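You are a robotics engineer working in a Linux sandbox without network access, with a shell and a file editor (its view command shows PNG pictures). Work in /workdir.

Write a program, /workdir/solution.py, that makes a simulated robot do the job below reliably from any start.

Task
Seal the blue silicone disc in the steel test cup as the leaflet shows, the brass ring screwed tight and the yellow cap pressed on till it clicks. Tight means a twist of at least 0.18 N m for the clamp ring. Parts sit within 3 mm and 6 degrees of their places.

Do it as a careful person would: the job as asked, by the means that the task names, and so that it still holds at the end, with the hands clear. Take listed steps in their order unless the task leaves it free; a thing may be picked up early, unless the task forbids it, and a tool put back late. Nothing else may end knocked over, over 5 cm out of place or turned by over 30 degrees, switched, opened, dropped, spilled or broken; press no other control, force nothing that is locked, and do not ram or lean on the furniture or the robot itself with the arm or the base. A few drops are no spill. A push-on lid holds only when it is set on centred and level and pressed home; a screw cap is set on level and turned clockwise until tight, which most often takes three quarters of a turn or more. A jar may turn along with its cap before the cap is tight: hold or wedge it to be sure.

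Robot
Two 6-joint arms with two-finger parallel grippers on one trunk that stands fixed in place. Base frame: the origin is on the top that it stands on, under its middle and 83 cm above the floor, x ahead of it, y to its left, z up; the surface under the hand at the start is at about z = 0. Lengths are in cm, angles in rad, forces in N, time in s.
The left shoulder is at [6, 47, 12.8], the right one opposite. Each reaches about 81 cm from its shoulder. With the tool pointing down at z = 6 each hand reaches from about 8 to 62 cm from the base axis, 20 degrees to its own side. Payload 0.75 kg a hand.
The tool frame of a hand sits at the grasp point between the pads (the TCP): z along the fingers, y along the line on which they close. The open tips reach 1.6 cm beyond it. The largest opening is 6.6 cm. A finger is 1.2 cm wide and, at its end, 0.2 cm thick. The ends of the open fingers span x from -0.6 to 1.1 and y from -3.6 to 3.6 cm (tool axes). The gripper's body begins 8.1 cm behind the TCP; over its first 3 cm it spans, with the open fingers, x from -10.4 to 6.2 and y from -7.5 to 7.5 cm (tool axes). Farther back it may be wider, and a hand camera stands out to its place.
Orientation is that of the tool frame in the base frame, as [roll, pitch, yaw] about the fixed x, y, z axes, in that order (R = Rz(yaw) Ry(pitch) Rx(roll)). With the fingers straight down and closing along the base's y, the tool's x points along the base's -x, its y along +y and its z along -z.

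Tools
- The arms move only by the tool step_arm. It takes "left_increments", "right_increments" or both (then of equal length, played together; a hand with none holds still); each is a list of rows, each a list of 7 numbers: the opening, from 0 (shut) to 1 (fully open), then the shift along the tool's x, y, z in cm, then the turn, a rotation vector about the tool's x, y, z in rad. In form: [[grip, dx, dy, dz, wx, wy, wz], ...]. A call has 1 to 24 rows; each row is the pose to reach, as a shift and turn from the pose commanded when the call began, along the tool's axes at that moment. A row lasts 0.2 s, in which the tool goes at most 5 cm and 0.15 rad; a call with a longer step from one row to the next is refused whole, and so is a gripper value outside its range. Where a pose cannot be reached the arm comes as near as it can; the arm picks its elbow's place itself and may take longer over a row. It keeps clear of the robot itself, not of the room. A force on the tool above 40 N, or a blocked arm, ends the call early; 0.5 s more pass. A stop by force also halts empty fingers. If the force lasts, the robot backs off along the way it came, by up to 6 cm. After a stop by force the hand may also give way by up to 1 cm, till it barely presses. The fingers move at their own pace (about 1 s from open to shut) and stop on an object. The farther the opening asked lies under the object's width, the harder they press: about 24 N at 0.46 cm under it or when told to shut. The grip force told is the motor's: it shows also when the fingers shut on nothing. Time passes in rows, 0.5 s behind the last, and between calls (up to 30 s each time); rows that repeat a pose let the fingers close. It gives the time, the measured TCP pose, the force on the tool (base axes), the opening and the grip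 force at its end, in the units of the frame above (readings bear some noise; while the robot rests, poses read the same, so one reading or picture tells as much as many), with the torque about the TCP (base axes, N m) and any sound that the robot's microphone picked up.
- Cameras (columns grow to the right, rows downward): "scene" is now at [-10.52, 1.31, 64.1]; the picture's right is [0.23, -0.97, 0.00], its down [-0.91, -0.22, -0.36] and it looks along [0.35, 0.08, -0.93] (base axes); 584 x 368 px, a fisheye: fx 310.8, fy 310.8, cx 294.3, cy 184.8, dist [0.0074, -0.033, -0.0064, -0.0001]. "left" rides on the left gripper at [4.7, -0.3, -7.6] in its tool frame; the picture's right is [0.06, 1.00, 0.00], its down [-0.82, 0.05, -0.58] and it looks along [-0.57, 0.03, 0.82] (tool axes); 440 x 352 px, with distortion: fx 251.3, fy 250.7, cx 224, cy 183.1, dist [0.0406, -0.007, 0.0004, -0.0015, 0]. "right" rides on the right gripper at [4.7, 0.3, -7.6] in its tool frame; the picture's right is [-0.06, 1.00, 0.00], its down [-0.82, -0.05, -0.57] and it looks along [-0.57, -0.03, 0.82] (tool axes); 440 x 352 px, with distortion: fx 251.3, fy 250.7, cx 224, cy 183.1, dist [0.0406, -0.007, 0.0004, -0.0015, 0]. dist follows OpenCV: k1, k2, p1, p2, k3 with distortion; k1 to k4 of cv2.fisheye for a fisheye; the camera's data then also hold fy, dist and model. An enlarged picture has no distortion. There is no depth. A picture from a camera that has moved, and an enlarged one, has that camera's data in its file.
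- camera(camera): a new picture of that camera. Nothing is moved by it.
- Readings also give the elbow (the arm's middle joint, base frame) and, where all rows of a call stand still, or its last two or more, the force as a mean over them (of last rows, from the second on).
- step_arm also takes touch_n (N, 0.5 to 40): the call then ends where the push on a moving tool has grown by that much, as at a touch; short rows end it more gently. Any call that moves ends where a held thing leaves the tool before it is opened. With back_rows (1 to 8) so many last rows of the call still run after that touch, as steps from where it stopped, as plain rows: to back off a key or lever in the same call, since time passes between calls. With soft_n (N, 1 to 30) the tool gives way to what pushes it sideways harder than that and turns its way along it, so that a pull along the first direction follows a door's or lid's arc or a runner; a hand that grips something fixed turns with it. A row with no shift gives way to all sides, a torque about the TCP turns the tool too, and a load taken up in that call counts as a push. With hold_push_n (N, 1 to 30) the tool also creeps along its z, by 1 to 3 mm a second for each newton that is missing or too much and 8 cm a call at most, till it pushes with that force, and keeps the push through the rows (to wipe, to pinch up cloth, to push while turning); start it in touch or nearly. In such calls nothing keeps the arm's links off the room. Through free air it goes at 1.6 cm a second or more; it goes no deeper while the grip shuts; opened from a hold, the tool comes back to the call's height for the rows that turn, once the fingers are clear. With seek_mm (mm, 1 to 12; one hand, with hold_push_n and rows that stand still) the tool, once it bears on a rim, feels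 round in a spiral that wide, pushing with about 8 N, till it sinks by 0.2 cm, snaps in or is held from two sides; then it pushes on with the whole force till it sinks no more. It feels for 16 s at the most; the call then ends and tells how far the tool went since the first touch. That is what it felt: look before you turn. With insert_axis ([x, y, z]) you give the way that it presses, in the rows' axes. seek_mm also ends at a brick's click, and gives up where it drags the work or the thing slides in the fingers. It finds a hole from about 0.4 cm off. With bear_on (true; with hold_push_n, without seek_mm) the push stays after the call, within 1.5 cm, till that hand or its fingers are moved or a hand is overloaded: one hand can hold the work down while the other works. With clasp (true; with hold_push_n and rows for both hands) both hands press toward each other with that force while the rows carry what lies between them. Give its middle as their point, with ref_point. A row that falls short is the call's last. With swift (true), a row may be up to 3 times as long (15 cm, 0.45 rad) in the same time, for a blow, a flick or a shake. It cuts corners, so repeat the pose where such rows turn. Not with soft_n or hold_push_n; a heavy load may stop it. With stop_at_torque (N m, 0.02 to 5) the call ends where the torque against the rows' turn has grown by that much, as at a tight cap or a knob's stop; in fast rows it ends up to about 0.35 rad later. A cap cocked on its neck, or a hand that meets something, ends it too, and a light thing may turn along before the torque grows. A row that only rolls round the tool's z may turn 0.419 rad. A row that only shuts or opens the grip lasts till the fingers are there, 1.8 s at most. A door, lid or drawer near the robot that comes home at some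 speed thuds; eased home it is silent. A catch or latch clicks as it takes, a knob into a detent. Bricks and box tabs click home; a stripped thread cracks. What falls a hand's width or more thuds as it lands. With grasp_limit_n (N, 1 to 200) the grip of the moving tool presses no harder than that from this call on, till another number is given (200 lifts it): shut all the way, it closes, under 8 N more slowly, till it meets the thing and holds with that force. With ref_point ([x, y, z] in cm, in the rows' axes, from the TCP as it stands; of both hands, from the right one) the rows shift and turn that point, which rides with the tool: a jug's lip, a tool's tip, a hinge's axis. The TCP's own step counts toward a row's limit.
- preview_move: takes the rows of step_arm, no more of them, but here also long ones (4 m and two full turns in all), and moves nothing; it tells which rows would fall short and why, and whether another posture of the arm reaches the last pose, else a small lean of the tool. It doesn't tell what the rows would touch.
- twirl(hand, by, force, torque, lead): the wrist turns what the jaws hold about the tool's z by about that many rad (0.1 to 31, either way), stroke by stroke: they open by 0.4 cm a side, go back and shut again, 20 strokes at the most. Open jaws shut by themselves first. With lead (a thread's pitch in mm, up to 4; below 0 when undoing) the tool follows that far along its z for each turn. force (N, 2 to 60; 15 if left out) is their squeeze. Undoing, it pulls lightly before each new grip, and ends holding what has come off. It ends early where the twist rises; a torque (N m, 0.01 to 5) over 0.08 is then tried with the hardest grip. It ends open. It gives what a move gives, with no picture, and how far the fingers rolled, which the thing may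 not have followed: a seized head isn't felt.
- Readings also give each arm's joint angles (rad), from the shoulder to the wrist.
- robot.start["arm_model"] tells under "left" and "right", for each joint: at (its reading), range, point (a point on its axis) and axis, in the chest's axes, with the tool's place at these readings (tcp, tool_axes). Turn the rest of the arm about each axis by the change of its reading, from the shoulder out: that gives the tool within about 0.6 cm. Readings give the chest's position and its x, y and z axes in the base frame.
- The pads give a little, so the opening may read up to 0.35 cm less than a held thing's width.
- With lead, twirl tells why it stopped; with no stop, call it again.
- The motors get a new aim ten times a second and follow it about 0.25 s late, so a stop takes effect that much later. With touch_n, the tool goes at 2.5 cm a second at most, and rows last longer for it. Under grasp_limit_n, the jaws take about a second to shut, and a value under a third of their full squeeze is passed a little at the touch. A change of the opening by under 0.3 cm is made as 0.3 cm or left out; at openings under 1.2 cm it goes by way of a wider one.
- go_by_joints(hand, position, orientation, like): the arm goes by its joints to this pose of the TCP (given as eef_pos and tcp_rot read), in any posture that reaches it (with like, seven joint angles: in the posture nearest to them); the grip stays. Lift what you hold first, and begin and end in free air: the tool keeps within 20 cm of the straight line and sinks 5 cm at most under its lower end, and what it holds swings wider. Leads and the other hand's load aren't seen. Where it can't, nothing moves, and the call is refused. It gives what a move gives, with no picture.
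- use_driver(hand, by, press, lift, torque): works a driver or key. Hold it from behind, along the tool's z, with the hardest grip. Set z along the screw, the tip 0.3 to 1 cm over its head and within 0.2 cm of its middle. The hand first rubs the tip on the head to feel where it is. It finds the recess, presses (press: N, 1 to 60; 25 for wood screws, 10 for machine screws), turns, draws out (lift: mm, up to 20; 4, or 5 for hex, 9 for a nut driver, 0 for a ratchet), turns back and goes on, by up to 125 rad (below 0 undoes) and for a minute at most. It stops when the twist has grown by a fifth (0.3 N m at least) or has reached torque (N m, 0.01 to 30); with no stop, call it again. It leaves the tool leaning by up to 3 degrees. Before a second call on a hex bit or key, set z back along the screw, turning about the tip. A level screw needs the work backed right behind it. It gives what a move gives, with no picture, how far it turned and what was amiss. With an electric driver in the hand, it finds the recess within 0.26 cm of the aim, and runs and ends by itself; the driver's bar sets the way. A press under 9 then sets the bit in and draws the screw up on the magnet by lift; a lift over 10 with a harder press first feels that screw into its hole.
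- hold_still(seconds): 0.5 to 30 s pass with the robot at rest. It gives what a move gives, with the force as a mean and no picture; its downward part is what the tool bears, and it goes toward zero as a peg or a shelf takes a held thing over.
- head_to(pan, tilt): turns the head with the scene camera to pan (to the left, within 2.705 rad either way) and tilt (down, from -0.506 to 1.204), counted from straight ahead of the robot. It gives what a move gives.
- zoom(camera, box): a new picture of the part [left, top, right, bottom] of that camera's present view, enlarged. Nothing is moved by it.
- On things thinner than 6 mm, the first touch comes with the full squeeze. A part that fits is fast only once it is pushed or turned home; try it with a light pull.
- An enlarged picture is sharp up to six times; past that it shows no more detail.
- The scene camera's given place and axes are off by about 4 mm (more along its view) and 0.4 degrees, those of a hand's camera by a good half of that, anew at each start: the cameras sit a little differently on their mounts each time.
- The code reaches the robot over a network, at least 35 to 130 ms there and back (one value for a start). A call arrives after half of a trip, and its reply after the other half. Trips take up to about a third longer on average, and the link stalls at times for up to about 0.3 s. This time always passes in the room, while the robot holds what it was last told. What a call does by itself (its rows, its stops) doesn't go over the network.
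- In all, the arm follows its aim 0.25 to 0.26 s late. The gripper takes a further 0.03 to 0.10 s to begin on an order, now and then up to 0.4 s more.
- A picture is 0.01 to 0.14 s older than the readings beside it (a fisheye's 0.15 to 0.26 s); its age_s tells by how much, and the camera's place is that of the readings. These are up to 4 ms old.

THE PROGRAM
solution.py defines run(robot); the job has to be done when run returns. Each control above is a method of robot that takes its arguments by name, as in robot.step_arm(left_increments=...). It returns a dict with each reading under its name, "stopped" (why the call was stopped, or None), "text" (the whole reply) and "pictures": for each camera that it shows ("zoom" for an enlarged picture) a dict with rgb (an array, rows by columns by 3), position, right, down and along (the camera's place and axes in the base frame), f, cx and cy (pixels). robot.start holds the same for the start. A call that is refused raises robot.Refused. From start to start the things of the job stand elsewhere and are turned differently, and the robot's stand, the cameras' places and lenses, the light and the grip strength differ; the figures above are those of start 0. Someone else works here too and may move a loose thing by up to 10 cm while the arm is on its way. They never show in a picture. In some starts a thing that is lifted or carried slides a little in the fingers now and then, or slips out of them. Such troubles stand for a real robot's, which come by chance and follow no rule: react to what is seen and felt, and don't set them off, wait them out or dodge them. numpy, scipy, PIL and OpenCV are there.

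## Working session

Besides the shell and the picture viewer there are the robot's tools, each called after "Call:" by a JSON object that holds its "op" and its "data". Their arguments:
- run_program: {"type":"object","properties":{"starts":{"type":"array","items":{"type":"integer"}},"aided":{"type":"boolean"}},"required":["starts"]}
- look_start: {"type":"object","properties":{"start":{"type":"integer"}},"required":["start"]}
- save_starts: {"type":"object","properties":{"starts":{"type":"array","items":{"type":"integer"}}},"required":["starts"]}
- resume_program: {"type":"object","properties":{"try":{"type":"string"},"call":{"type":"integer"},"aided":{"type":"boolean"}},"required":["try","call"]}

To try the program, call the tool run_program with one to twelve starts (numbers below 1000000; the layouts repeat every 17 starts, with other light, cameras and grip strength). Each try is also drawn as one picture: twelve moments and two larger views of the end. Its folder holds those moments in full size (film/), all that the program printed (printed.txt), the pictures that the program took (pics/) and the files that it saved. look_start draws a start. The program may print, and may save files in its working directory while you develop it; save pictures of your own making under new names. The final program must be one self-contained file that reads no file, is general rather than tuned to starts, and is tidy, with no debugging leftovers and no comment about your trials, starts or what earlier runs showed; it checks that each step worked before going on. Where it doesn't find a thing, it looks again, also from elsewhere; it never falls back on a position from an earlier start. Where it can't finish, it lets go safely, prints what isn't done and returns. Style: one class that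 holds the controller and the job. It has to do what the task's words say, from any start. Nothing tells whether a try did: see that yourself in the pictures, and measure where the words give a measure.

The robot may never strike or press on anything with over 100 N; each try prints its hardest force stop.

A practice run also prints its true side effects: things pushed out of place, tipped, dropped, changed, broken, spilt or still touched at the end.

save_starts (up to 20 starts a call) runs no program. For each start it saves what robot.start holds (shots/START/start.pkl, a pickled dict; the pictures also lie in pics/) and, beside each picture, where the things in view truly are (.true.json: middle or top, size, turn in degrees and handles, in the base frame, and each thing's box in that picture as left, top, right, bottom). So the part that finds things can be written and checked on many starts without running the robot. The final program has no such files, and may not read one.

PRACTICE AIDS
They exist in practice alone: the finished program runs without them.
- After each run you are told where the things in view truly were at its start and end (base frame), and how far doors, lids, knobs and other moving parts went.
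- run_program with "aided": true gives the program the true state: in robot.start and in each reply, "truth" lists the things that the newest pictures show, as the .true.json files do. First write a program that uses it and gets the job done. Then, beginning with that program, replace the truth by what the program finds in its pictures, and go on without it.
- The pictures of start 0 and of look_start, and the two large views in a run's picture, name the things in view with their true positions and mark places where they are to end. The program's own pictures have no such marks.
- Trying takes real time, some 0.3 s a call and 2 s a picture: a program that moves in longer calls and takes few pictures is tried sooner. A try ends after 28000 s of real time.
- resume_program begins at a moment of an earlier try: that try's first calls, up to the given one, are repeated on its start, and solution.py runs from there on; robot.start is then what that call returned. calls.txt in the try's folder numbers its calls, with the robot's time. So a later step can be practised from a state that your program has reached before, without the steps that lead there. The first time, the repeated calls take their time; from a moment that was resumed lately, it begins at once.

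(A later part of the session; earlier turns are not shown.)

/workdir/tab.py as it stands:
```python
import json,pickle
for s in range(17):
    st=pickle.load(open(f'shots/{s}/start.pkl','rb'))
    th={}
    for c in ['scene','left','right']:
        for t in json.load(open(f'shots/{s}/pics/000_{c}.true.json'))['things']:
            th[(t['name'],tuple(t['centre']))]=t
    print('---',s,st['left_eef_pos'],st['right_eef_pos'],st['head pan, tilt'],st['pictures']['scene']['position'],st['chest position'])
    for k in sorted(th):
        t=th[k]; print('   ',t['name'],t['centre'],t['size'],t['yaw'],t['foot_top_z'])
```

```bash
cd /workdir && cat src/20_vision.py src/30_skills.py src/90_dev.py
```

```text
    # ---------------------------------------------------------------- vision

    def camera_mount(self, hand):
        """A hand camera in its tool's frame, with the part of its view that shows the work."""
        picture = self.robot.start["pictures"][hand]
        place, rot = self.pose(hand)
        mount = SimpleNamespace(place=rot.T @ (np.array(picture["position"]) - place), f=picture["f"],
                                axes=np.array([picture[k] for k in ("right", "down", "along")]) @ rot,
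                                middle=np.array([picture["cx"], picture["cy"]]), quality=0.0)
        half = picture["f"] * np.array([0.45, 0.36])
        middle = project(mount, TIP + [0.0, 0.0, 2.0])
        mount.box = [int(round(v)) for v in (*(middle - half), *(middle + half))]
        return mount

    @staticmethod
    def prepare(picture, place, axes):
        """A picture with its camera and its field of edge directions (as doubled angles)."""
        rgb = cv2.GaussianBlur(np.asarray(picture["rgb"], np.float32), (0, 0), 0.7)
        tone = np.sqrt(rgb + 8.0)
        soft = cv2.GaussianBlur(tone, (0, 0), 0.7)
        gx, gy = cv2.Sobel(soft, -1, 1, 0, scale=0.125), cv2.Sobel(soft, -1, 0, 1, scale=0.125)
        power = (gx * gx + gy * gy).sum(2)
        floor = 12.0 * np.median(power) + 0.002
        field = np.dstack([(gx * gx - gy * gy).sum(2), (2 * gx * gy).sum(2)]) / (power + floor)[..., None]
        return SimpleNamespace(rgb=rgb, tone=tone, field=field.astype(np.float32), noise=np.sqrt(floor),
                               free=np.ones(rgb.shape[:2], np.uint8), place=place, axes=axes, f=picture["f"],
                               middle=np.array([picture["cx"], picture["cy"]]))

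    @staticmethod
    def rims(edges, view, centre, normal, count=96):
        """Points of a part's edges that face the camera, and their directions, in the part's frame."""
        angle = np.linspace(0, 2 * np.pi, count, endpoint=False)
        radial = np.stack([np.cos(angle), np.sin(angle), 0 * angle], 1)
        eye = (view.place - centre) @ tilt_to(normal)
        points, along = [], []
        for radius, height, side in edges:
            ring, seen = radius * radial + height * UP, np.ones(count, bool)
            if abs(side) > 1:
                seen = side * (radial @ eye - radius) < 0
            for other, above, other_side in edges:
                if other_side * side > 0 and above > height:
                    cut = ring + (eye - ring) * (above - height) / (eye[2] - height)
                    seen &= side * (np.hypot(cut[:, 0], cut[:, 1]) - other) > 0.02
            points.append(ring[seen])
            along.append(np.cross(UP, radial[seen]))
        return np.vstack(points), np.vstack(along)

    @staticmethod
    def trace(view, points, along):
        """Where edge points fall in a picture, their normals there, and which of them can be seen."""
        pixels = project(view, points)
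        way = unit(project(view, points + 0.01 * along) - pixels)
        inside = ((pixels > 3) & (pixels < np.array(view.free.shape[::-1]) - 4)).all(1)
        return pixels, way[:, ::-1] * [1, -1], inside & (sample(view.free, pixels) > 0)

    def match(self, view, points, along, reach):
        """The best shift of these edges across the view, within reach (cm), and its score."""
        pixels, normals, seen = self.trace(view, points, along)
        middle = points.mean(0)
        depth = (middle - view.place) @ view.axes[2]
        span = int(reach * view.f / depth) + 1
        low = np.floor(pixels.min(0)).astype(int) - 1
        spot = np.rint(pixels - low).astype(int)
        template = np.zeros((*(spot.max(0) + 2)[::-1], 2), np.float32)
        doubled = np.stack([normals[:, 0] ** 2 - normals[:, 1] ** 2, 2 * normals[:, 0] * normals[:, 1]], 1)
        np.add.at(template, (spot[:, 1], spot[:, 0]), doubled)
        window = cv2.warpAffine(view.field * view.free[..., None], np.c_[np.eye(2), span - low],
                                tuple(int(n) + 2 * span for n in template.shape[1::-1]))
        _, score, _, best = cv2.minMaxLoc(cv2.matchTemplate(window, template, cv2.TM_CCORR))
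        return score / len(points), (np.array(best) - span) * depth / view.f @ view.axes[:2]

    def find_edges(self, view, points, along, width):
        """The strongest edge within some pixels of each point: its place, normal and whether there is one."""
        pixels, normals, seen = self.trace(view, points, along)
        steps = np.arange(-width - 1, width + 1.01, 0.5)
        across = pixels[:, None] + steps[:, None] * normals[:, None]
        side = (normals[:, ::-1] * [1.5, -1.5])[:, None]
        profile = sum(sample(view.tone, across + k * side) for k in (-1, 0, 1)) / 3
        slope = np.linalg.norm(profile[:, 2:] - profile[:, :-2], axis=2)
        peak = slope[:, 1:-1].argmax(1) + 1
        before, top, after = (slope[np.arange(len(peak)), peak + k] for k in (-1, 0, 1))
        found = seen & (top >= before) & (top >= after) & (top > 0.8 * view.noise)
        offset = steps[1:-1][peak] + 0.25 * (before - after) / (before - 2 * top + after - 1e-9)
        return pixels + offset[:, None] * normals, normals, found, seen

    def refine(self, view, edges, centre, normal, prior, widths=(3.0, 2.0, 1.5)):
        """Fit a part's edges to the picture; prior is a guess and its spreads (cm, cm upward, rad)."""
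        guess = np.r_[prior[0], prior[1][:2]]
        weight = 1.0 / np.array(prior[2])[[0, 0, 1, 2, 2]]
        x = np.r_[centre, normal[:2]]

        def split(x):
            return x[:3], np.r_[x[3:], np.sqrt(max(1 - x[3:] @ x[3:], 0.1))]

        for width in widths:
            points, along = self.rims(edges, view, *split(x))
            rot = tilt_to(split(x)[1])
            spots, normals, found, seen = self.find_edges(view, x[:3] + points @ rot.T, along @ rot.T, width)

            def misses(x):
                pixels = project(view, x[:3] + points[found] @ tilt_to(split(x)[1]).T)
                return ((pixels - spots[found]) * normals[found]).sum(1)

            for _ in range(5):
                miss = misses(x)
                slope = np.stack([misses(x + step) - miss for step in 1e-4 * np.eye(5)], 1) * 1e4
                trust = 0.5 / (1 + (4 * miss / width) ** 2)
                system = slope.T @ (trust[:, None] * slope) + np.diag(weight ** 2)
                x = x - np.linalg.solve(system, slope.T @ (trust * miss) + weight ** 2 * (x - guess))
        centre, normal = split(x)
        good = np.abs(misses(x)) < 0.7
        return SimpleNamespace(centre=centre, normal=normal, quality=good.sum() / max(seen.sum(), 40),
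                               seen=seen.mean(), spread=np.sqrt(np.diag(np.linalg.inv(system))))

    def locate(self, view, edges, centre, normal, spreads):
        """Search for a part round a guess of its top's centre and its axis, then fit it."""
        reach, rise, tilt = 2.5 * np.array(spreads)
        sight = unit(centre - view.place)
        grid = np.arange(-2, 3) * max(tilt / 2.3, 0.05)
        trials = []
        for lean in (unit(normal + [a, b, 0]) for a in grid for b in grid if np.hypot(a, b) <= tilt):
            points, along = (v @ tilt_to(lean).T for v in self.rims(edges, view, centre, lean, 64))
            for step in np.arange(-int(rise / 0.25), int(rise / 0.25) + 1) * 0.25:
                start = centre + step * sight
                score, shift = self.match(view, start + points, along, reach)
                trials.append((score, start + shift, lean))
        trials.sort(key=lambda trial: -trial[0])
        fits = [self.refine(view, edges, start, lean, (centre, normal, spreads))
                for _, start, lean in trials[:3 + len(trials) // 25]]
        return max(fits, key=lambda fit: fit.quality)

    def tool(self, hand):
        """The tool's place and its true axes, as far as they are known."""
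        place, rot = self.pose(hand)
        return place, self.lean[hand] @ rot

    def look(self, hand):
        """An enlarged picture of what lies at and beyond a hand's fingertips."""
        mount = self.mount[hand]
        picture = self.call("zoom", camera=hand, box=mount.box)["pictures"]["zoom"]
        view = self.prepare(picture, None, None)
        self.anchor(hand, view)
        return view

    def anchor(self, hand, view):
        place, rot = self.tool(hand)
        view.place, view.axes = place + rot @ self.mount[hand].place, self.mount[hand].axes @ rot.T

    def fingers(self, hand, opening):
        """The outlines of both fingers in the base frame."""
        place, rot = self.tool(hand)
        return [place + (FINGER + [0, opening / 2, 0]) * [1, side, 1] @ rot.T for side in (-1, 1)]

    def calibrate(self, hand, view):
        """Correct the camera's place on the hand by where it sees the empty fingers."""
        share = np.linspace(0.1, 0.9, 16)[:, None]
        lines = [(f[k], f[k + 1] - f[k]) for f in self.fingers(hand, STROKE * self.grip[hand]) for k in (0, 2, 3)]
        points = np.vstack([start + share * way for start, way in lines])
        along = np.vstack([unit(way) + 0 * share for _, way in lines])
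        sights = np.arange(-0.75, 0.8, 0.15)[:, None] * view.axes[2]
        _, shift = max(((score, sight + shift) for sight in sights
                        for score, shift in [self.match(view, points + sight, along, 0.6)]), key=lambda t: t[0])
        for width in (3.0, 2.0):
            spots, normals, found, seen = self.find_edges(view, points + shift, along, width)
            fit = least_squares(lambda s: np.r_[((project(view, points + s) - spots) * normals).sum(1)[found], s],
                                shift, loss="cauchy", f_scale=0.5)
            shift = fit.x
        quality = np.sum(np.abs(fit.fun[:-3]) < 0.7) / max(seen.sum(), 50)
        if quality > max(0.7, self.mount[hand].quality):
            self.mount[hand].quality = quality
            self.mount[hand].place = self.mount[hand].place - self.tool(hand)[1].T @ shift
            self.anchor(hand, view)
        return quality, shift

    def hide_fingers(self, hand, view):
        for finger in self.fingers(hand, self.state[hand + "_opening"]):
            pixels = project(view, finger)
            far = [pixels[end] + 9 * (pixels[end] - pixels[start]) for start, end in ((3, 4), (1, 0))]
            outline = np.rint(np.vstack([pixels[1:], far])).astype(np.int32)
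            cv2.fillPoly(view.free, [outline], 0)
            cv2.polylines(view.free, [outline], True, 0, 9)

    @staticmethod
    def hide_part(view, name, centre, normal):
        angle = np.linspace(0, 2 * np.pi, 48)
        points = np.vstack([np.c_[r * np.cos(angle), r * np.sin(angle), z + 0 * angle] for r, z, _ in EDGES[name]]
                           + [np.c_[np.cos(angle), np.sin(angle), 0 * angle] * PARTS[name].width / 2 - PARTS[name].height * UP])
        outline = cv2.convexHull(np.rint(project(view, centre + points @ tilt_to(normal).T)).astype(np.int32))
        cv2.fillPoly(view.free, [outline], 0)
        cv2.polylines(view.free, [outline], True, 0, 5)

    def level(self, hand, view, fit):
        """Correct the tool's lean by a part that is known to lie level."""
        change = tilt_to(fit.normal).T
        place = self.pose(hand)[0]
        self.lean[hand] = change @ self.lean[hand]
        fit.centre, fit.normal = place + change @ (fit.centre - place), UP
        self.anchor(hand, view)

    # ---------------------------------------------------------------- skills

    def tip(self, hand):
        place, rot = self.tool(hand)
        return place + rot @ TIP

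    def go(self, hand, tip, rot=DOWN, pace=3.0, **options):
        """Take the fingertips to a place, with the tool's true axes as given."""
        return self.move(hand, tip - rot @ TIP, self.lean[hand].T @ rot, pace, **options)

    def settle(self, hand, tip, sideways, upward, tries=12):
        """Nudge the fingertips till the readings put them at a place."""
        trace = []
        for _ in range(tries):
            miss = tip - self.tip(hand)
            aside = np.hypot(*miss[:2])
            trace.append("%.0f,%.0f" % (aside * 100, miss[2] * 100))
            if aside < sideways and abs(miss[2]) < upward:
                return True
            self.nudge(hand, miss, wrist=aside < 0.3 and abs(miss[2]) < upward)
        print("  UNSETTLED", *trace)
        return False

    def jaws(self, hand, opening, force=200.0, rows=3):
        self.send(hand, [self.aim[hand]] * rows, [float(np.clip(opening / STROKE, 0, 1))] * rows, grasp_limit_n=force)

    def see(self, hand, name, centre, normal, spreads, edges=None):
        view = self.look(hand)
        if self.held[hand] is None and self.mount[hand].quality < 0.95:
            print("  calibrate", self.calibrate(hand, view))
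        self.hide_fingers(hand, view)
        fit = self.locate(view, edges or EDGES[name], centre, normal, spreads)
        self.show(view, name, fit, hand)
        return view, fit

    def squeeze(self, hand):
        """The grip force, as a mean of several readings."""
        return np.mean([self.send(hand, [self.aim[hand]])[hand + "_finger_force"] for _ in range(3)])

    def straddle(self, hand, name, centre, rot, back=0.0):
        """Bring the open fingers round a part, by what the hand's camera sees of it."""
        offset = rot @ [back, 0.0, PARTS[name].depth]
        self.go(hand, centre + offset, rot, pace=0.7)
        for _ in range(4):
            self.settle(hand, centre + offset, 0.08, 0.06)
            view, fit = self.see(hand, name, centre, -rot[:, 2], (0.15, 0.1, 0.015))
            centre = fit.centre
            miss = rot.T @ (centre + offset - self.tip(hand))
            if abs(miss[0]) < 0.15 and abs(miss[1]) < 0.1 and abs(miss[2]) < 0.08:
                break
        return fit

    def pick(self, hand, name, guess, back=0.0):
        part = PARTS[name]
        self.grip[hand] = min((part.width + 1.2) / STROKE, 1.0)
        self.go(hand, guess + 4.0 * UP)
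        view, fit = self.see(hand, name, guess, UP, (0.7, 0.4, 0.015))
        self.go(hand, fit.centre + 0.8 * UP, pace=1.5)
        view, fit = self.see(hand, name, fit.centre, UP, (0.2, 0.15, 0.015))
        for k in range(9):
            rot = turn(np.radians((k * 8.4 + 11.25) % 22.5 - 11.25) * UP) @ DOWN
            fit = self.straddle(hand, name, fit.centre, rot, back)
            if part.force < 1:
                self.jaws(hand, part.width + 0.6, rows=1)
                self.jaws(hand, part.width - 0.02, rows=2)
                force = self.squeeze(hand)
                print("  pinch", k, self.state[hand + "_opening"], force)
                if not 0.3 < force < part.force:
                    self.jaws(hand, part.width + 1.0, rows=1)
                    continue
            else:
                self.jaws(hand, 0.0, part.force, 8)
                print("  shut", self.state[hand + "_opening"], self.state[hand + "_finger_force"])
            place, axes = self.tool(hand)
            before = axes.T @ (fit.centre - place) * [1, 0, 1]
            self.held[hand] = SimpleNamespace(name=name, centre=before, normal=axes.T @ fit.normal)
            self.go(hand, self.tip(hand) + 0.4 * UP, rot, pace=0.5)
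            self.see_held(hand, (0.1, 0.2, 0.03))
            if self.held[hand].centre[2] - before[2] < 0.12:
                break
            self.held[hand] = None
            self.jaws(hand, part.width + 1.0, rows=2)
        self.go(hand, self.tip(hand) + 3.0 * UP, rot, pace=1.0)
        self.see_held(hand)
        return rot

    def see_held(self, hand, spreads=(0.1, 0.1, 0.04)):
        held = self.held[hand]
        place, rot = self.tool(hand)
        view, fit = self.see(hand, held.name, place + rot @ held.centre, rot @ held.normal, spreads)
        held.centre, held.normal = rot.T @ (fit.centre - place), rot.T @ fit.normal
        return view, fit

    def insert(self, hand, cup):
        name = self.held[hand].name
        part = PARTS[name]
        edges = EDGES["cup"][:5]
        high = cup[2] + part.height + 1.5
        self.go(hand, np.r_[self.tip(hand)[:2], high])
        self.go(hand, np.r_[cup[:2], high])
        for gap in (max(part.height - part.depth, 0) + 0.5, 0.15, 0.15, 0.15, 0.15, 0.15):
            view, held = self.see_held(hand)
            self.hide_part(view, name, held.centre, held.normal)
            fit = self.locate(view, edges, cup, UP, (0.15, 0.06, 0.008))
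            self.show(view, "cup", fit, hand)
            cup = fit.centre
            miss = np.r_[(cup - held.centre)[:2], cup[2] + gap - self.tip(hand)[2]]
            print("  miss", miss)
            if gap < 0.2 and np.hypot(*miss[:2]) < 0.06 and abs(miss[2]) < 0.12:
                break
            goal = self.tip(hand) + miss
            if abs(miss[2]) > 0.3:
                self.go(hand, goal, pace=0.7)
            self.settle(hand, goal, 0.05, 0.1)
        self.jaws(hand, part.width + 0.7, 200.0, 3)
        self.held[hand] = None
        self.go(hand, cup + 3.0 * UP, pace=1.5)
        return self.see(hand, "cup", cup, UP, (0.2, 0.1, 0.01), edges)[1].centre


import pickle,builtins,base64
RESUME=None
_dbg=open('dbg.txt','w')
def print(*a,**k): builtins.print(*a,file=_dbg,flush=True)
np.set_printoptions(suppress=True,precision=2,linewidth=200)
class Dev(Job):
    def __init__(s,robot):
        s.log=[]; s.n=0; s.truth={}
        s.states={}
        if RESUME:
            s.__dict__.update(pickle.loads(base64.b64decode(RESUME))); s.robot=robot
            if 'left_eef_pos' in robot.start: s.state=robot.start
        else: super().__init__(robot)
        s.note(robot.start,'start',{})
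    def note(s,r,name,kw):
        for t in r.get('truth',[]) or []: s.truth[t['name']]=t
        s.log.append(dict(n=s.n,name=name,kw=kw,cmd=dict(s.aim),r={k:v for k,v in r.items() if k!='pictures'},pics={c:{k:v for k,v in p.items() if k!='rgb'} for c,p in r.get('pictures',{}).items()}))
    def call(s,name,**kw):
        s.states[s.n]=pickle.dumps({k:({a:b for a,b in v.items() if a!='pictures'} if k=='state' else v) for k,v in s.__dict__.items() if k not in('robot','log','states','truth','show')})
        r=super().call(name,**kw); s.n+=1; s.note(r,name,kw)
        if r.get('stopped'): print(s.n,'STOPPED',r['stopped'])
        return r
    def save(s):
        pickle.dump(s.log,open('log.pkl','wb')); pickle.dump(s.states,open('states.pkl','wb'))
    def tr(s,*names):
        T=next(e['r']['truth'] for e in s.log[::-1] if e['r'].get('truth')) if any(e['r'].get('truth') for e in s.log) else []
        return [(t['name'],t['centre'],t.get('yaw'),t.get('tilt')) for t in T if any(n in t['name'] for n in names)]
    def show(s,view,name,fit,hand):
        p,R=s.tool(hand)
        print(s.n,f'{s.state["time"]:.0f}s',name,'in tool-TIP',R.T@(fit.centre-p)-TIP,'tilt',np.degrees(fit.normal[:2]),'q %.2f seen %.2f'%(fit.quality,fit.seen),'at',fit.centre)
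        im=np.clip(view.rgb,0,255).astype(np.uint8); im[view.free==0]=im[view.free==0]*0.8+[0,30,0]
        P,_=s.rims(EDGES[name],view,fit.centre,fit.normal,48)
        for u,w in project(view,fit.centre+P@tilt_to(fit.normal).T): cv2.circle(im,(int(round(u)),int(round(w))),0,(255,0,0),-1)
        cv2.imwrite(f'v{s.n:03d}_{name[:4]}.jpg',im[...,::-1],[1,90])
```

```bash
cd /workdir && cat p1.py q1.py q4.py off.py base.py
```

```text
def run(robot):
    j=Dev(robot)
    j.call('head_to',pan=0,tilt=1.2)
    j.move('right',[22,-36,25],DOWN); j.move('left',[22,34,25],DOWN)
    T=j.call('camera',camera='scene')['truth']
    top=lambda n,k=0:[np.r_[t['centre'][:2],t['foot_top_z'][1]] for t in T if t['name']==n][k]
    for h,todo in(('left',(('capsule',top('desiccant capsule')),('gasket',top('flat gasket')),('disc',top('silicone disc')),('gasket',top('flat gasket',1)))),('right',(('slip ring',top('slip ring')),))):
        T=j.call('camera',camera='scene')['truth']; cup=top('test cup')
        j.go(h,cup+8*UP); j.go(h,cup+4*UP)
        v,f=j.see(h,'cup',cup,UP,(.8,.4,.05),EDGES['cup'][:5]); j.level(h,v,f)
        j.go(h,f.centre+3*UP)
        v,f=j.see(h,'cup',f.centre,UP,(.3,.2,.015),EDGES['cup'][:5]); j.level(h,v,f); off=f.centre-cup; cup=f.centre
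        for name,g in todo:
            j.go(h,np.r_[g[:2],8]); j.pick(h,name,g+off); cup=j.insert(h,cup)
            print('TRUTH',[(t['name'],t['centre'],t.get('tilt')) for t in j.log[-1]['r']['truth']])
        j.go(h,cup+8*UP); j.move(h,[22,34 if h=='left' else -36,25],DOWN)
    j.save()
def run(robot):
    j=Dev(robot)
    try: go(j)
    finally: j.save()
def go(j):
    T=j.call('camera',camera='scene')['truth']
    top=lambda n,k=0:[np.r_[t['centre'][:2],t['foot_top_z'][1]] for t in T if t['name']==n][k]
    h='right'; cup=top('test cup'); E=EDGES['cup'][:1]+EDGES['cup'][3:5]
    j.go(h,cup+8*UP); j.go(h,cup+4*UP)
    v,f=j.see(h,'cup',cup,UP,(.8,.4,.05),E); j.level(h,v,f)
    j.go(h,f.centre+3*UP)
    v,f=j.see(h,'cup',f.centre,UP,(.3,.2,.015),E); j.level(h,v,f); off=f.centre-cup; cup=f.centre
    g=top('clamp ring'); j.go(h,np.r_[g[:2],8]); rot=j.pick(h,'clamp ring',g+off,back=.4)
    j.go(h,np.r_[j.tip(h)[:2],cup[2]+3.5]); j.go(h,cup+3.5*UP+DOWN@[.4,0,0])
    for gap in(1.0,.4,.4,.4):
        view,held=j.see_held(h); j.hide_part(view,'clamp ring',held.centre,held.normal)
        fit=j.locate(view,E,cup,UP,(.15,.06,.008)); j.show(view,'cup',fit,h)
        if fit.quality>.6 and fit.seen>.2: cup=fit.centre
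        miss=cup+(2.3+gap)*UP-held.centre; print('miss',miss)
        if gap<.9 and np.hypot(*miss[:2])<.06: break
        goal=j.tip(h)+miss
        if abs(miss[2])>.3: j.go(h,goal,pace=.7)
        j.settle(h,goal,.06,.15)
    print(j.tr('cup','clamp'))

    def rep(tag,pic=True):
        s=j.state; txt=s['text']
        lag=j.inverse(h,*j.aim[h],j.joints(h))[5]-j.joints(h)[5]
        if pic: j.look(h)
        print(j.n,tag,'tcp',j.pose(h)[0],'Fz',s[h+'_force'][2],'Tz',s[h+'_wrist_torque'][2],'lag %.0f'%(lag*1e3),'q6 %.2f'%s[h+'_joint angles'][6],s[h+'_opening'],[t[1:] for t in j.tr('cup','clamp')] if pic else '',[l for l in txt.split('\n') if 'sound' in l or 'hear' in l])
    j.go(h,j.tip(h)+cup+(2.3-.45)*UP-held.centre,pace=.4); rep('down'); j.press(h,4); rep('press')
    top=j.pose(h)[0]
    for k in range(6):
        j.press(h,0); j.jaws(h,5.8,200,1); rep('open',False)
        R=j.pose(h)[1]; z=j.pose(h)[0][2]; j.move(h,np.r_[top[:2],z+.5],R,pace=.5); j.roll(h,-2.9); rep('back')
        R=j.pose(h)[1]; j.move(h,np.r_[top[:2],z+.1],R,pace=.5)
        j.jaws(h,0,200,1); j.press(h,8); rep('press',False)
        for q in np.arange(-2.,3.01,1.):
            r=j.roll(h,q,.2); rep('turn',q%3==0)
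            if r['stopped']: break
def run(robot):
    j=Dev(robot)
    try: go(j)
    finally: j.save()
def go(j):
    h='right'
    def rep(tag,pic=True,names=('cup','clamp')):
        s=j.state
        lag=j.inverse(h,*j.aim[h],j.joints(h))[5]-j.joints(h)[5]
        if pic: j.look(h)
        T=j.tr(*names) if pic else []
        print(j.n,tag,'tcp',j.pose(h)[0],'F',s[h+'_force'],'Tz',s[h+'_wrist_torque'][2],'lag %.0f'%(lag*1e3),'q6 %.2f'%s[h+'_joint angles'][6],s[h+'_opening'],[t[1:] for t in T],(T[1][2]-T[0][2])%360 if len(T)>1 else '',{k:v for k,v in s.items() if 'sound' in k or 'hear' in k or 'micro' in k})
    r=j.roll(h,1.0,.2,stop_at_torque=.12); rep('turn')
    for F in(15,20,26,32):
        j.press(h,F); rep('press %d'%F,False)
        for k in range(3):
            j.roll(h,j.joints(h)[5]+.08,.03); rep('turn',k==2)
    j.press(h,0); j.jaws(h,5.8,200,1); rep('open')
    R=j.pose(h)[1]; j.move(h,j.pose(h)[0]+4*UP,R,pace=1); ring=j.tip(h)-3.3*UP
    j.go(h,j.tip(h)); v,f=j.see(h,'clamp ring',ring,UP,(.8,.3,.015)); ring=f.centre
    g=np.array([9.1-.3,-29.7,1.2]); j.go(h,np.r_[g[:2],9]); j.pick(h,'cap',g)
    j.go(h,np.r_[j.tip(h)[:2],ring[2]+2.5]); j.go(h,ring+2.5*UP)
    for gap in(1.0,.3,.3,.3):
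        view,held=j.see_held(h); j.hide_part(view,'cap',held.centre,held.normal)
        fit=j.locate(view,EDGES['clamp ring'],ring,UP,(.15,.06,.008)); j.show(view,'clamp ring',fit,h)
        if fit.quality>.6 and fit.seen>.2: ring=fit.centre
        miss=ring+(1.2+gap)*UP-held.centre; print('miss',miss)
        if gap<.9 and np.hypot(*miss[:2])<.08: break
        goal=j.tip(h)+miss
        if abs(miss[2])>.3: j.go(h,goal,pace=.7)
        j.settle(h,goal,.06,.15)
    N=('clamp','cap')
    j.go(h,j.tip(h)+ring+(1.2-.4)*UP-held.centre,pace=.4); rep('down',1,N)
    j.jaws(h,0,200,1)
    for F in(2,5,10,15,20): j.press(h,F); rep('press',1,N)
    j.press(h,0); j.jaws(h,5.8,200,1); j.held[h]=None; j.go(h,ring+2*UP); j.jaws(h,2.5,200,1); rep('above',1,N)
    j.go(h,ring+.2*UP,pace=.4)
    for F in(2,5,10,15,20,25,30): j.press(h,F); rep('press',1,N)
    j.press(h,0); j.go(h,ring+3*UP); rep('end',1,N)
import sys,glob,json,pickle,numpy as np,cv2
from PIL import Image
import vis
src=''.join(open(f).read() for f in sorted(glob.glob('/workdir/src/[0-8]*.py')))
exec(compile(src,'src','exec'))
J=Job.__new__(Job)
def view(f):
    p=vis.load(f); v=J.prepare(p,p['position'],vis.axes(p)); v.raw=p['rgb']; return v
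def draw(v,edges,c,n,S=2,col=(255,0,0),im=None):
    if im is None: im=cv2.resize(v.raw,None,fx=S,fy=S,interpolation=cv2.INTER_CUBIC)
    P,_=J.rims(edges,v,c,n)
    for u,w in project(v,c+P@tilt_to(n).T): cv2.circle(im,(int((u+.5)*S),int((w+.5)*S)),1,col,-1)
    return im
def sheet(ims,out='pics/a.png',cols=4):
    h=max(i.shape[0] for i in ims);w=max(i.shape[1] for i in ims); m=np.zeros((h*((len(ims)+cols-1)//cols),w*min(cols,len(ims)),3),np.uint8)
    for k,i in enumerate(ims): m[k//cols*h:k//cols*h+i.shape[0],k%cols*w:k%cols*w+i.shape[1]]=i
    Image.fromarray(m).save(out)
np.set_printoptions(suppress=True,precision=3,linewidth=200)
import numpy as np, cv2, pickle
from scipy.spatial.transform import Rotation as Rot
DOWN=np.diag([-1.,1,-1])
def Rz(a): return Rot.from_rotvec([0,0,a]).as_matrix()
def proj(p,P):
    d=np.array(P)-p['position']; v=np.array([d@p['right'],d@p['down'],d@p['along']])
    if p.get('model')=='fisheye':
        th=np.arctan2(np.hypot(v[0],v[1]),v[2]); k=p['dist']
        td=th*(1+k[0]*th**2+k[1]*th**4+k[2]*th**6+k[3]*th**8); n=np.hypot(v[0],v[1])
        return p['cx']+p['f']*td*v[0]/n,p['cy']+p['fy']*td*v[1]/n
    return p['cx']+p['f']*v[0]/v[2],p['cy']+p['f']*v[1]/v[2]
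class B:
    def __init__(s,robot):
        s.robot=robot; s.r=robot.start; s.log=[]; s.grip={'left':1.,'right':1.}
        s.cmd={h:s.pose(h) for h in s.grip}; s.n=0
        s.truth={}; s.note(s.r,'start',{})
    def note(s,r,name,kw):
        s.r=r if 'left_eef_pos' in r else s.r
        for t in r.get('truth',[]) or []:
            s.truth[t['name']]=t
        s.log.append(dict(n=s.n,name=name,kw=kw,cmd=dict(s.cmd),r={k:v for k,v in r.items() if k!='pictures'},pics={c:{k:v for k,v in p.items() if k!='rgb'} for c,p in r.get('pictures',{}).items()}))
    def call(s,name,**kw):
        r=getattr(s.robot,name)(**kw); s.n+=1; s.note(r,name,kw); return r
    def pose(s,h):
        return np.array(s.r[h+'_eef_pos'],float),Rot.from_euler('xyz',s.r[h+'_tcp_rot']).as_matrix()
    def rel(s,h,dp,dw=(0,0,0),grip=None,step=3.,hold=0,**kw):
        """shift dp and turn dw in base axes of the commanded pose"""
        if grip is not None: s.grip[h]=grip
        dp=np.array(dp,float);dw=np.array(dw,float)
        n=max(1,int(np.ceil(max(np.linalg.norm(dp)/step,np.linalg.norm(dw)/0.14))))
        while n>0:
            m=min(n,24-hold); p,R=s.cmd[h]
            rows=[[s.grip[h],*(R.T@dp*i/n),*(R.T@dw*i/n)] for i in range(1,m+1)]
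            if m==n: rows+=[rows[-1]]*hold
            s.cmd[h]=(p+dp*m/n,Rot.from_rotvec(dw*m/n).as_matrix()@R)
            r=s.call('step_arm',**{h+'_increments':[[float(x) for x in w] for w in rows]},**kw)
            if r['stopped']: print('stopped',r['stopped']); s.cmd[h]=s.pose(h); break
            dp=dp*(1-m/n);dw=dw*(1-m/n); n-=m
        return r
    def to(s,h,p,R=DOWN,**kw):
        p0,R0=s.cmd[h]
        return s.rel(h,np.array(p)-p0,Rot.from_matrix(R@R0.T).as_rotvec(),**kw)
    def show(s,h,tag=''):
        p,R=s.pose(h);c,Rc=s.cmd[h]
        print(s.n,tag,'pos',p.round(2),'err',(p-c).round(2),'rot',np.degrees(Rot.from_matrix(R@Rc.T).as_rotvec()).round(2),'F',s.r[h+'_force'],'op',s.r[h+'_opening'],s.r[h+'_finger_force'])
    def zoomat(s,cam,P,half,pic=None):
        pic=pic or s.call('camera',camera=cam)['pictures'][cam]
        u,v=proj(pic,P); H,W=pic['rgb'].shape[:2]
        u=np.clip(u,half,W-half);v=np.clip(v,half,H-half)
        return s.call('zoom',camera=cam,box=[int(u-half),int(v-half),int(u+half),int(v+half)])
    def save(s): pickle.dump(s.log,open('log.pkl','wb'))
```

```bash
cd /workdir && python3 tab.py | cut -c1-220 | head -80; ls shots/3 shots/3/pics; cat shots/3/pics/000_scene.true.json | head -c 3500
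```

```text
--- 0 [28.8, -0.11, 21.78] [26.03, -40.38, 35.17] [0.234, 1.201] [-10.52   1.31  64.1 ] [0.0, -0.01, 12.79]
    clamp ring [38.6, -27.2, 1.2] [5.8, 5.8, 2.3] -127.0 [0.0, 2.3]
    desiccant capsule [29.5, 14.4, 1.8] [3.0, 3.0, 2.0] -78.0 [0.8, 2.8]
    dust cap [11.1, 6.5, 0.6] [4.6, 4.6, 1.2] -108.0 [0.0, 1.2]
    flat gasket [22.2, 12.9, 1.7] [4.2, 4.2, 0.2] -78.0 [1.6, 1.8]
    flat gasket [31.1, 6.6, 1.7] [4.2, 4.2, 0.2] -78.0 [1.6, 1.8]
    leaflet [65.9, -7.6, 13.3] [42.0, 19.3, 26.5] -106.0 [0.0, 26.5]
    parts board [24.6, -18.3, 0.9] [17.0, 17.0, 1.8] -89.0 [0.0, 1.8]
    parts board [25.9, 9.6, 0.9] [17.0, 17.0, 1.8] -78.0 [0.0, 1.8]
    parts board [27.0, -42.5, 0.4] [11.0, 19.0, 0.8] -90.0 [0.0, 0.8]
    sealed button tin [23.5, -42.5, 1.7] [4.8, 4.8, 1.7] -97.0 [0.8, 2.5]
    sealed pad case [32.2, -42.5, 1.6] [5.4, 5.4, 1.6] -86.0 [0.8, 2.4]
    silicone disc [23.8, 5.1, 1.7] [4.2, 4.2, 0.2] -78.0 [1.6, 1.8]
    slip ring [21.6, -14.4, 2.0] [4.2, 4.2, 0.7] -89.0 [1.6, 2.3]
    table sign [54.0, 28.0, 5.5] [20.0, 9.0, 11.0] -174.0 [0.0, 11.0]
    test cup [2.5, -23.5, 2.2] [5.4, 5.4, 4.4] -140.0 [0.0, 4.4]
--- 1 [32.07, 14.95, 24.53] [33.44, -11.05, 25.41] [0.138, 1.0] [-9.03  0.96 65.37] [0.01, -0.0, 12.8]
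    clamp ring [27.8, -20.3, 2.0] [5.8, 5.8, 2.3] -98.0 [0.8, 3.1]
    desiccant capsule [30.1, 24.3, 1.8] [3.0, 3.0, 2.0] -97.0 [0.8, 2.8]
    dust cap [14.8, -29.0, 1.0] [4.6, 4.6, 1.2] -149.0 [-0.2, 2.2]
    flat gasket [22.6, 25.2, 1.7] [4.2, 4.2, 0.2] -97.0 [1.6, 1.8]
    flat gasket [29.1, 16.4, 1.7] [4.2, 4.2, 0.2] -97.0 [1.6, 1.8]
    leaflet [67.3, -6.1, 13.3] [42.0, 19.3, 26.5] -102.0 [0.0, 26.5]
    parts board [24.0, -19.9, 0.9] [17.0, 17.0, 1.8] -97.0 [0.0, 1.8]
    parts board [25.1, 20.9, 0.9] [17.0, 17.0, 1.8] -97.0 [0.0, 1.8]
    parts board [27.0, -42.5, 0.4] [11.0, 19.0, 0.8] -90.0 [0.0, 0.8]
    sealed button tin [23.5, -42.5, 1.7] [4.8, 4.8, 1.7] -97.0 [0.8, 2.5]
    sealed pad case [32.2, -42.5, 1.6] [5.4, 5.4, 1.6] -86.0 [0.8, 2.4]
    silicone disc [21.6, 17.3, 1.7] [4.2, 4.2, 0.2] -97.0 [1.6, 1.8]
    slip ring [21.5, -15.6, 2.0] [4.2, 4.2, 0.7] -97.0 [1.6, 2.3]
    table sign [54.0, 28.0, 5.5] [20.0, 9.0, 11.0] -174.0 [0.0, 11.0]
    test cup [22.9, -5.2, 2.2] [5.4, 5.4, 4.4] -177.0 [0.0, 4.4]
    wiring chart [65.0, 42.7, 17.6] [42.0, 15.5, 35.2] 180.0 [0.0, 35.2]
--- 2 [30.85, 17.33, 26.25] [26.92, -10.35, 27.21] [-0.391, 1.201] [-10.79  -2.15  64.1 ] [-0.01, -0.01, 12.8]
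    clamp ring [27.7, -30.7, 1.8] [5.8, 5.8, 2.3] 91.0 [0.0, 3.6]
    desiccant capsule [31.2, 24.9, 1.8] [3.0, 3.0, 2.0] -103.0 [0.8, 2.8]
    dust cap [8.0, -9.7, 0.6] [4.6, 4.6, 1.2] -115.0 [0.0, 1.2]
    flat gasket [23.9, 26.6, 1.7] [4.2, 4.2, 0.2] -103.0 [1.6, 1.8]
    flat gasket [29.4, 17.1, 1.7] [4.2, 4.2, 0.2] -103.0 [1.6, 1.8]
    parts board [22.9, -21.0, 0.9] [17.0, 17.0, 1.8] -98.0 [0.0, 1.8]
    parts board [25.9, 22.0, 0.9] [17.0, 17.0, 1.8] -103.0 [0.0, 1.8]
    parts board [27.0, -42.5, 0.4] [11.0, 19.0, 0.8] -90.0 [0.0, 0.8]
    sealed button tin [23.5, -42.5, 1.7] [4.8, 4.8, 1.7] -97.0 [0.8, 2.5]
    sealed pad case [32.2, -42.5, 1.6] [5.4, 5.4, 1.6] -86.0 [0.8, 2.4]
    silicone disc [22.1, 18.8, 1.7] [4.2, 4.2, 0.2] -103.0 [1.6, 1.8]
    slip ring [20.5, -16.6, 2.0] [4.2, 4.2, 0.7] -98.0 [1.6, 2.3]
    table sign [54.0, 28.0, 5.5] [20.0, 9.0, 11.0] -174.0 [0.0, 11.0]
    test cup [22.3, -0.8, 2.2] [5.4, 5.4, 4.4] -104.0 [0.0, 4.4]
    wiring chart [65.0, 42.8, 17.6] [42.0, 15.5, 35.2] -180.0 [0.0, 35.2]
--- 3 [35.9, 21.38, 21.95] [33.76, -9.81, 21.85] [0.173, 1.037] [-9.3   1.17 65.12] [-0.01, -0.02, 12.8]
    clamp ring [29.6, -29.9, 1.6] [5.8, 5.8, 2.3] 29.0 [-0.2, 3.3]
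    desiccant capsule [30.0, 17.7, 1.8] [3.0, 3.0, 2.0] -88.0 [0.8, 2.8]
    dust cap [10.3, 2.2, 0.6] [4.6, 4.6, 1.2] -56.0 [0.0, 1.2]
    flat gasket [22.5, 17.5, 1.7] [4.2, 4.2, 0.2] -88.0 [1.6, 1.8]
    flat gasket [30.2, 9.7, 1.7] [4.2, 4.2, 0.2] -88.0 [1.6, 1.8]
    leaflet [71.8, -11.6, 13.3] [42.0, 19.3, 26.5] -104.0 [0.0, 26.5]
    parts board [20.2, -20.4, 0.9] [17.0, 17.0, 1.8] -100.0 [0.0, 1.8]
    parts board [25.6, 13.6, 0.9] [17.0, 17.0, 1.8] -88.0 [0.0, 1.8]
    parts board [27.0, -42.5, 0.4] [11.0, 19.0, 0.8] -90.0 [0.0, 0.8]
    sealed button tin [23.5, -42.5, 1.7] [4.8, 4.8, 1.7] -97.0 [0.8, 2.5]
    sealed pad case [32.2, -42.5, 1.6] [5.4, 5.4, 1.6] -86.0 [0.8, 2.4]
    silicone disc [22.7, 9.5, 1.7] [4.2, 4.2, 0.2] -88.0 [1.6, 1.8]
    slip ring [18.0, -15.9, 2.0] [4.2, 4.2, 0.7] -100.0 [1.6, 2.3]
    table sign [54.0, 28.0, 5.5] [20.0, 9.0, 11.0] -174.0 [0.0, 11.0]
    test cup [11.7, 12.3, 2.2] [5.4, 5.4, 4.4] -98.0 [0.0, 4.4]
    wiring chart [65.0, 42.7, 17.6] [42.0, 15.5, 35.2] 180.0 [0.0, 35.2]
--- 4 [33.62, 24.81, 22.06] [34.39, -7.41, 21.83] [0.229, 0.92] [-8.68  1.71 65.96] [0.0, -0.0, 12.82]
    clamp ring [39.9, -28.8, 1.2] [5.8, 5.8, 2.3] 58.0 [0.0, 2.3]
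    desiccant capsule [28.3, 28.8, 1.8] [3.0, 3.0, 2.0] -68.0 [0.8, 2.8]
    dust cap [15.0, 2.3, 0.6] [4.6, 4.6, 1.2] 91.0 [0.0, 1.2]
    flat gasket [21.4, 26.1, 1.7] [4.2, 4.2, 0.2] -68.0 [1.6, 1.8]
    flat gasket [31.3, 21.4, 1.7] [4.2, 4.2, 0.2] -68.0 [1.6, 1.8]
    leaflet [67.1, -8.5, 13.3] [42.0, 19.3, 26.5] -104.0 [0.0, 26.5]
    parts board [17.2, -18.7, 0.9] [17.0, 17.0, 1.8] -99.0 [0.0, 1.8]
    parts board [25.6, 23.5, 0.9] [17.0, 17.0, 1.8] -68.0 [0.0, 1.8]
    parts board [35.0, 60.5, 0.8] [13.0, 7.0, 1.6] 180.0 [0.0, 1.6]
    rubber strip [35.0, 60.0, 1.9] [10.0, 2.0, 0.6] 180.0 [1.6, 2.2]
    sealed pad case [32.2, -42.5, 1.6] [5.4, 5.4, 1.6] -86.0 [0.8, 2.4]
    silicone disc [24.3, 18.6, 1.7] [4.2, 4.2, 0.2] -68.0 [1.6, 1.8]
    slip ring [14.8, -14.3, 2.0] [4.2, 4.2, 0.7] -99.0 [1.6, 2.3]
shots/3:
pics
start.pkl

shots/3/pics:
000_left.json
000_left.png
000_left.true.json
000_right.json
000_right.png
000_right.true.json
000_scene.json
000_scene.png
000_scene.true.json
{"time_s": 0.0, "things": [{"name": "test cup", "centre": [11.7, 12.3, 2.2], "size": [5.4, 5.4, 4.4], "yaw": -98.0, "tilt": 0, "foot_top_z": [0.0, 4.4], "box": [245, 229, 271, 258]}, {"name": "desiccant capsule", "centre": [30.0, 17.7, 1.8], "size": [3.0, 3.0, 2.0], "yaw": -88.0, "tilt": 0, "foot_top_z": [0.8, 2.8], "box": [247, 164, 260, 178]}, {"name": "flat gasket", "centre": [22.5, 17.5, 1.7], "size": [4.2, 4.2, 0.2], "yaw": -88.0, "tilt": 0, "foot_top_z": [1.6, 1.8], "box": [238, 189, 256, 205]}, {"name": "silicone disc", "centre": [22.7, 9.5, 1.7], "size": [4.2, 4.2, 0.2], "yaw": -88.0, "tilt": 0, "foot_top_z": [1.6, 1.8], "box": [272, 193, 290, 210]}, {"name": "flat gasket", "centre": [30.2, 9.7, 1.7], "size": [4.2, 4.2, 0.2], "yaw": -88.0, "tilt": 0, "foot_top_z": [1.6, 1.8], "box":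 [278, 168, 294, 182]}, {"name": "slip ring", "centre": [18.0, -15.9, 2.0], "size": [4.2, 4.2, 0.7], "yaw": -100.0, "tilt": 0, "foot_top_z": [1.6, 2.3], "box": [379, 227, 398, 246]}, {"name": "clamp ring", "centre": [29.6, -29.9, 1.6], "size": [5.8, 5.8, 2.3], "yaw": 29.0, "tilt": 9, "foot_top_z": [-0.2, 3.3], "box": [429, 191, 451, 215]}, {"name": "dust cap", "centre": [10.3, 2.2, 0.6], "size": [4.6, 4.6, 1.2], "yaw": -56.0, "tilt": 0, "foot_top_z": [0.0, 1.2], "box": [293, 249, 313, 270]}, {"name": "parts board", "centre": [25.6, 13.6, 0.9], "size": [17.0, 17.0, 1.8], "yaw": -88.0, "tilt": 0, "foot_top_z": [0.0, 1.8], "box": [225, 158, 307, 229]}, {"name": "table sign", "centre": [54.0, 28.0, 5.5], "size": [20.0, 9.0, 11.0], "yaw": -174.0, "tilt": 0, "foot_top_z": [0.0, 11.0], "box": [223, 69, 261, 129]}, {"name": "parts board", "centre": [20.2, -20.4, 0.9], "size": [17.0, 17.0, 1.8], "yaw": -100.0, "tilt": 0, "foot_top_z": [0.0, 1.8], "box": [360, 191, 442, 281]}, {"name": "wiring chart", "centre": [65.0, 42.7, 17.6], "size": [42.0, 15.5, 35.2], "yaw": 180.0, "tilt": 0, "foot_top_z": [0.0, 35.2], "box": [163, -43, 254, 128]}, {"name": "sealed pad case", "centre": [32.2, -42.5, 1.6], "size": [5.4, 5.4, 1.6], "yaw": -86.0, "tilt": 0, "foot_top_z": [0.8, 2.4], "box": [470, 188, 492, 211]}, {"name": "parts board", "centre": [27.0, -42.5, 0.4], "size": [11.0, 19.0, 0.8], "yaw": -90.0, "tilt": 0, "foot_top_z": [0.0, 0.8], "box": [458, 185, 504, 260]}, {"name": "leaflet", "centre": [71.8, -11.6, 13.3], "size": [42.0, 19.3, 26.5], "yaw": -104.0, "tilt": 0, "foot_top_z": [0.0, 26.5], "box": [304, -10, 474, 127]}, {"name": "sealed button tin", "centre": [23.5, -42.5, 1.7], "size": [4.8, 4.8, 1.7], "yaw": -97.0, "tilt": 0, "foot_top_z": [0.8, 2.5], "box": [476, 219, 494, 239]}]}Exception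 ignored on flushing sys.stdout:
BrokenPipeError: [Errno 32] Broken pipe
```

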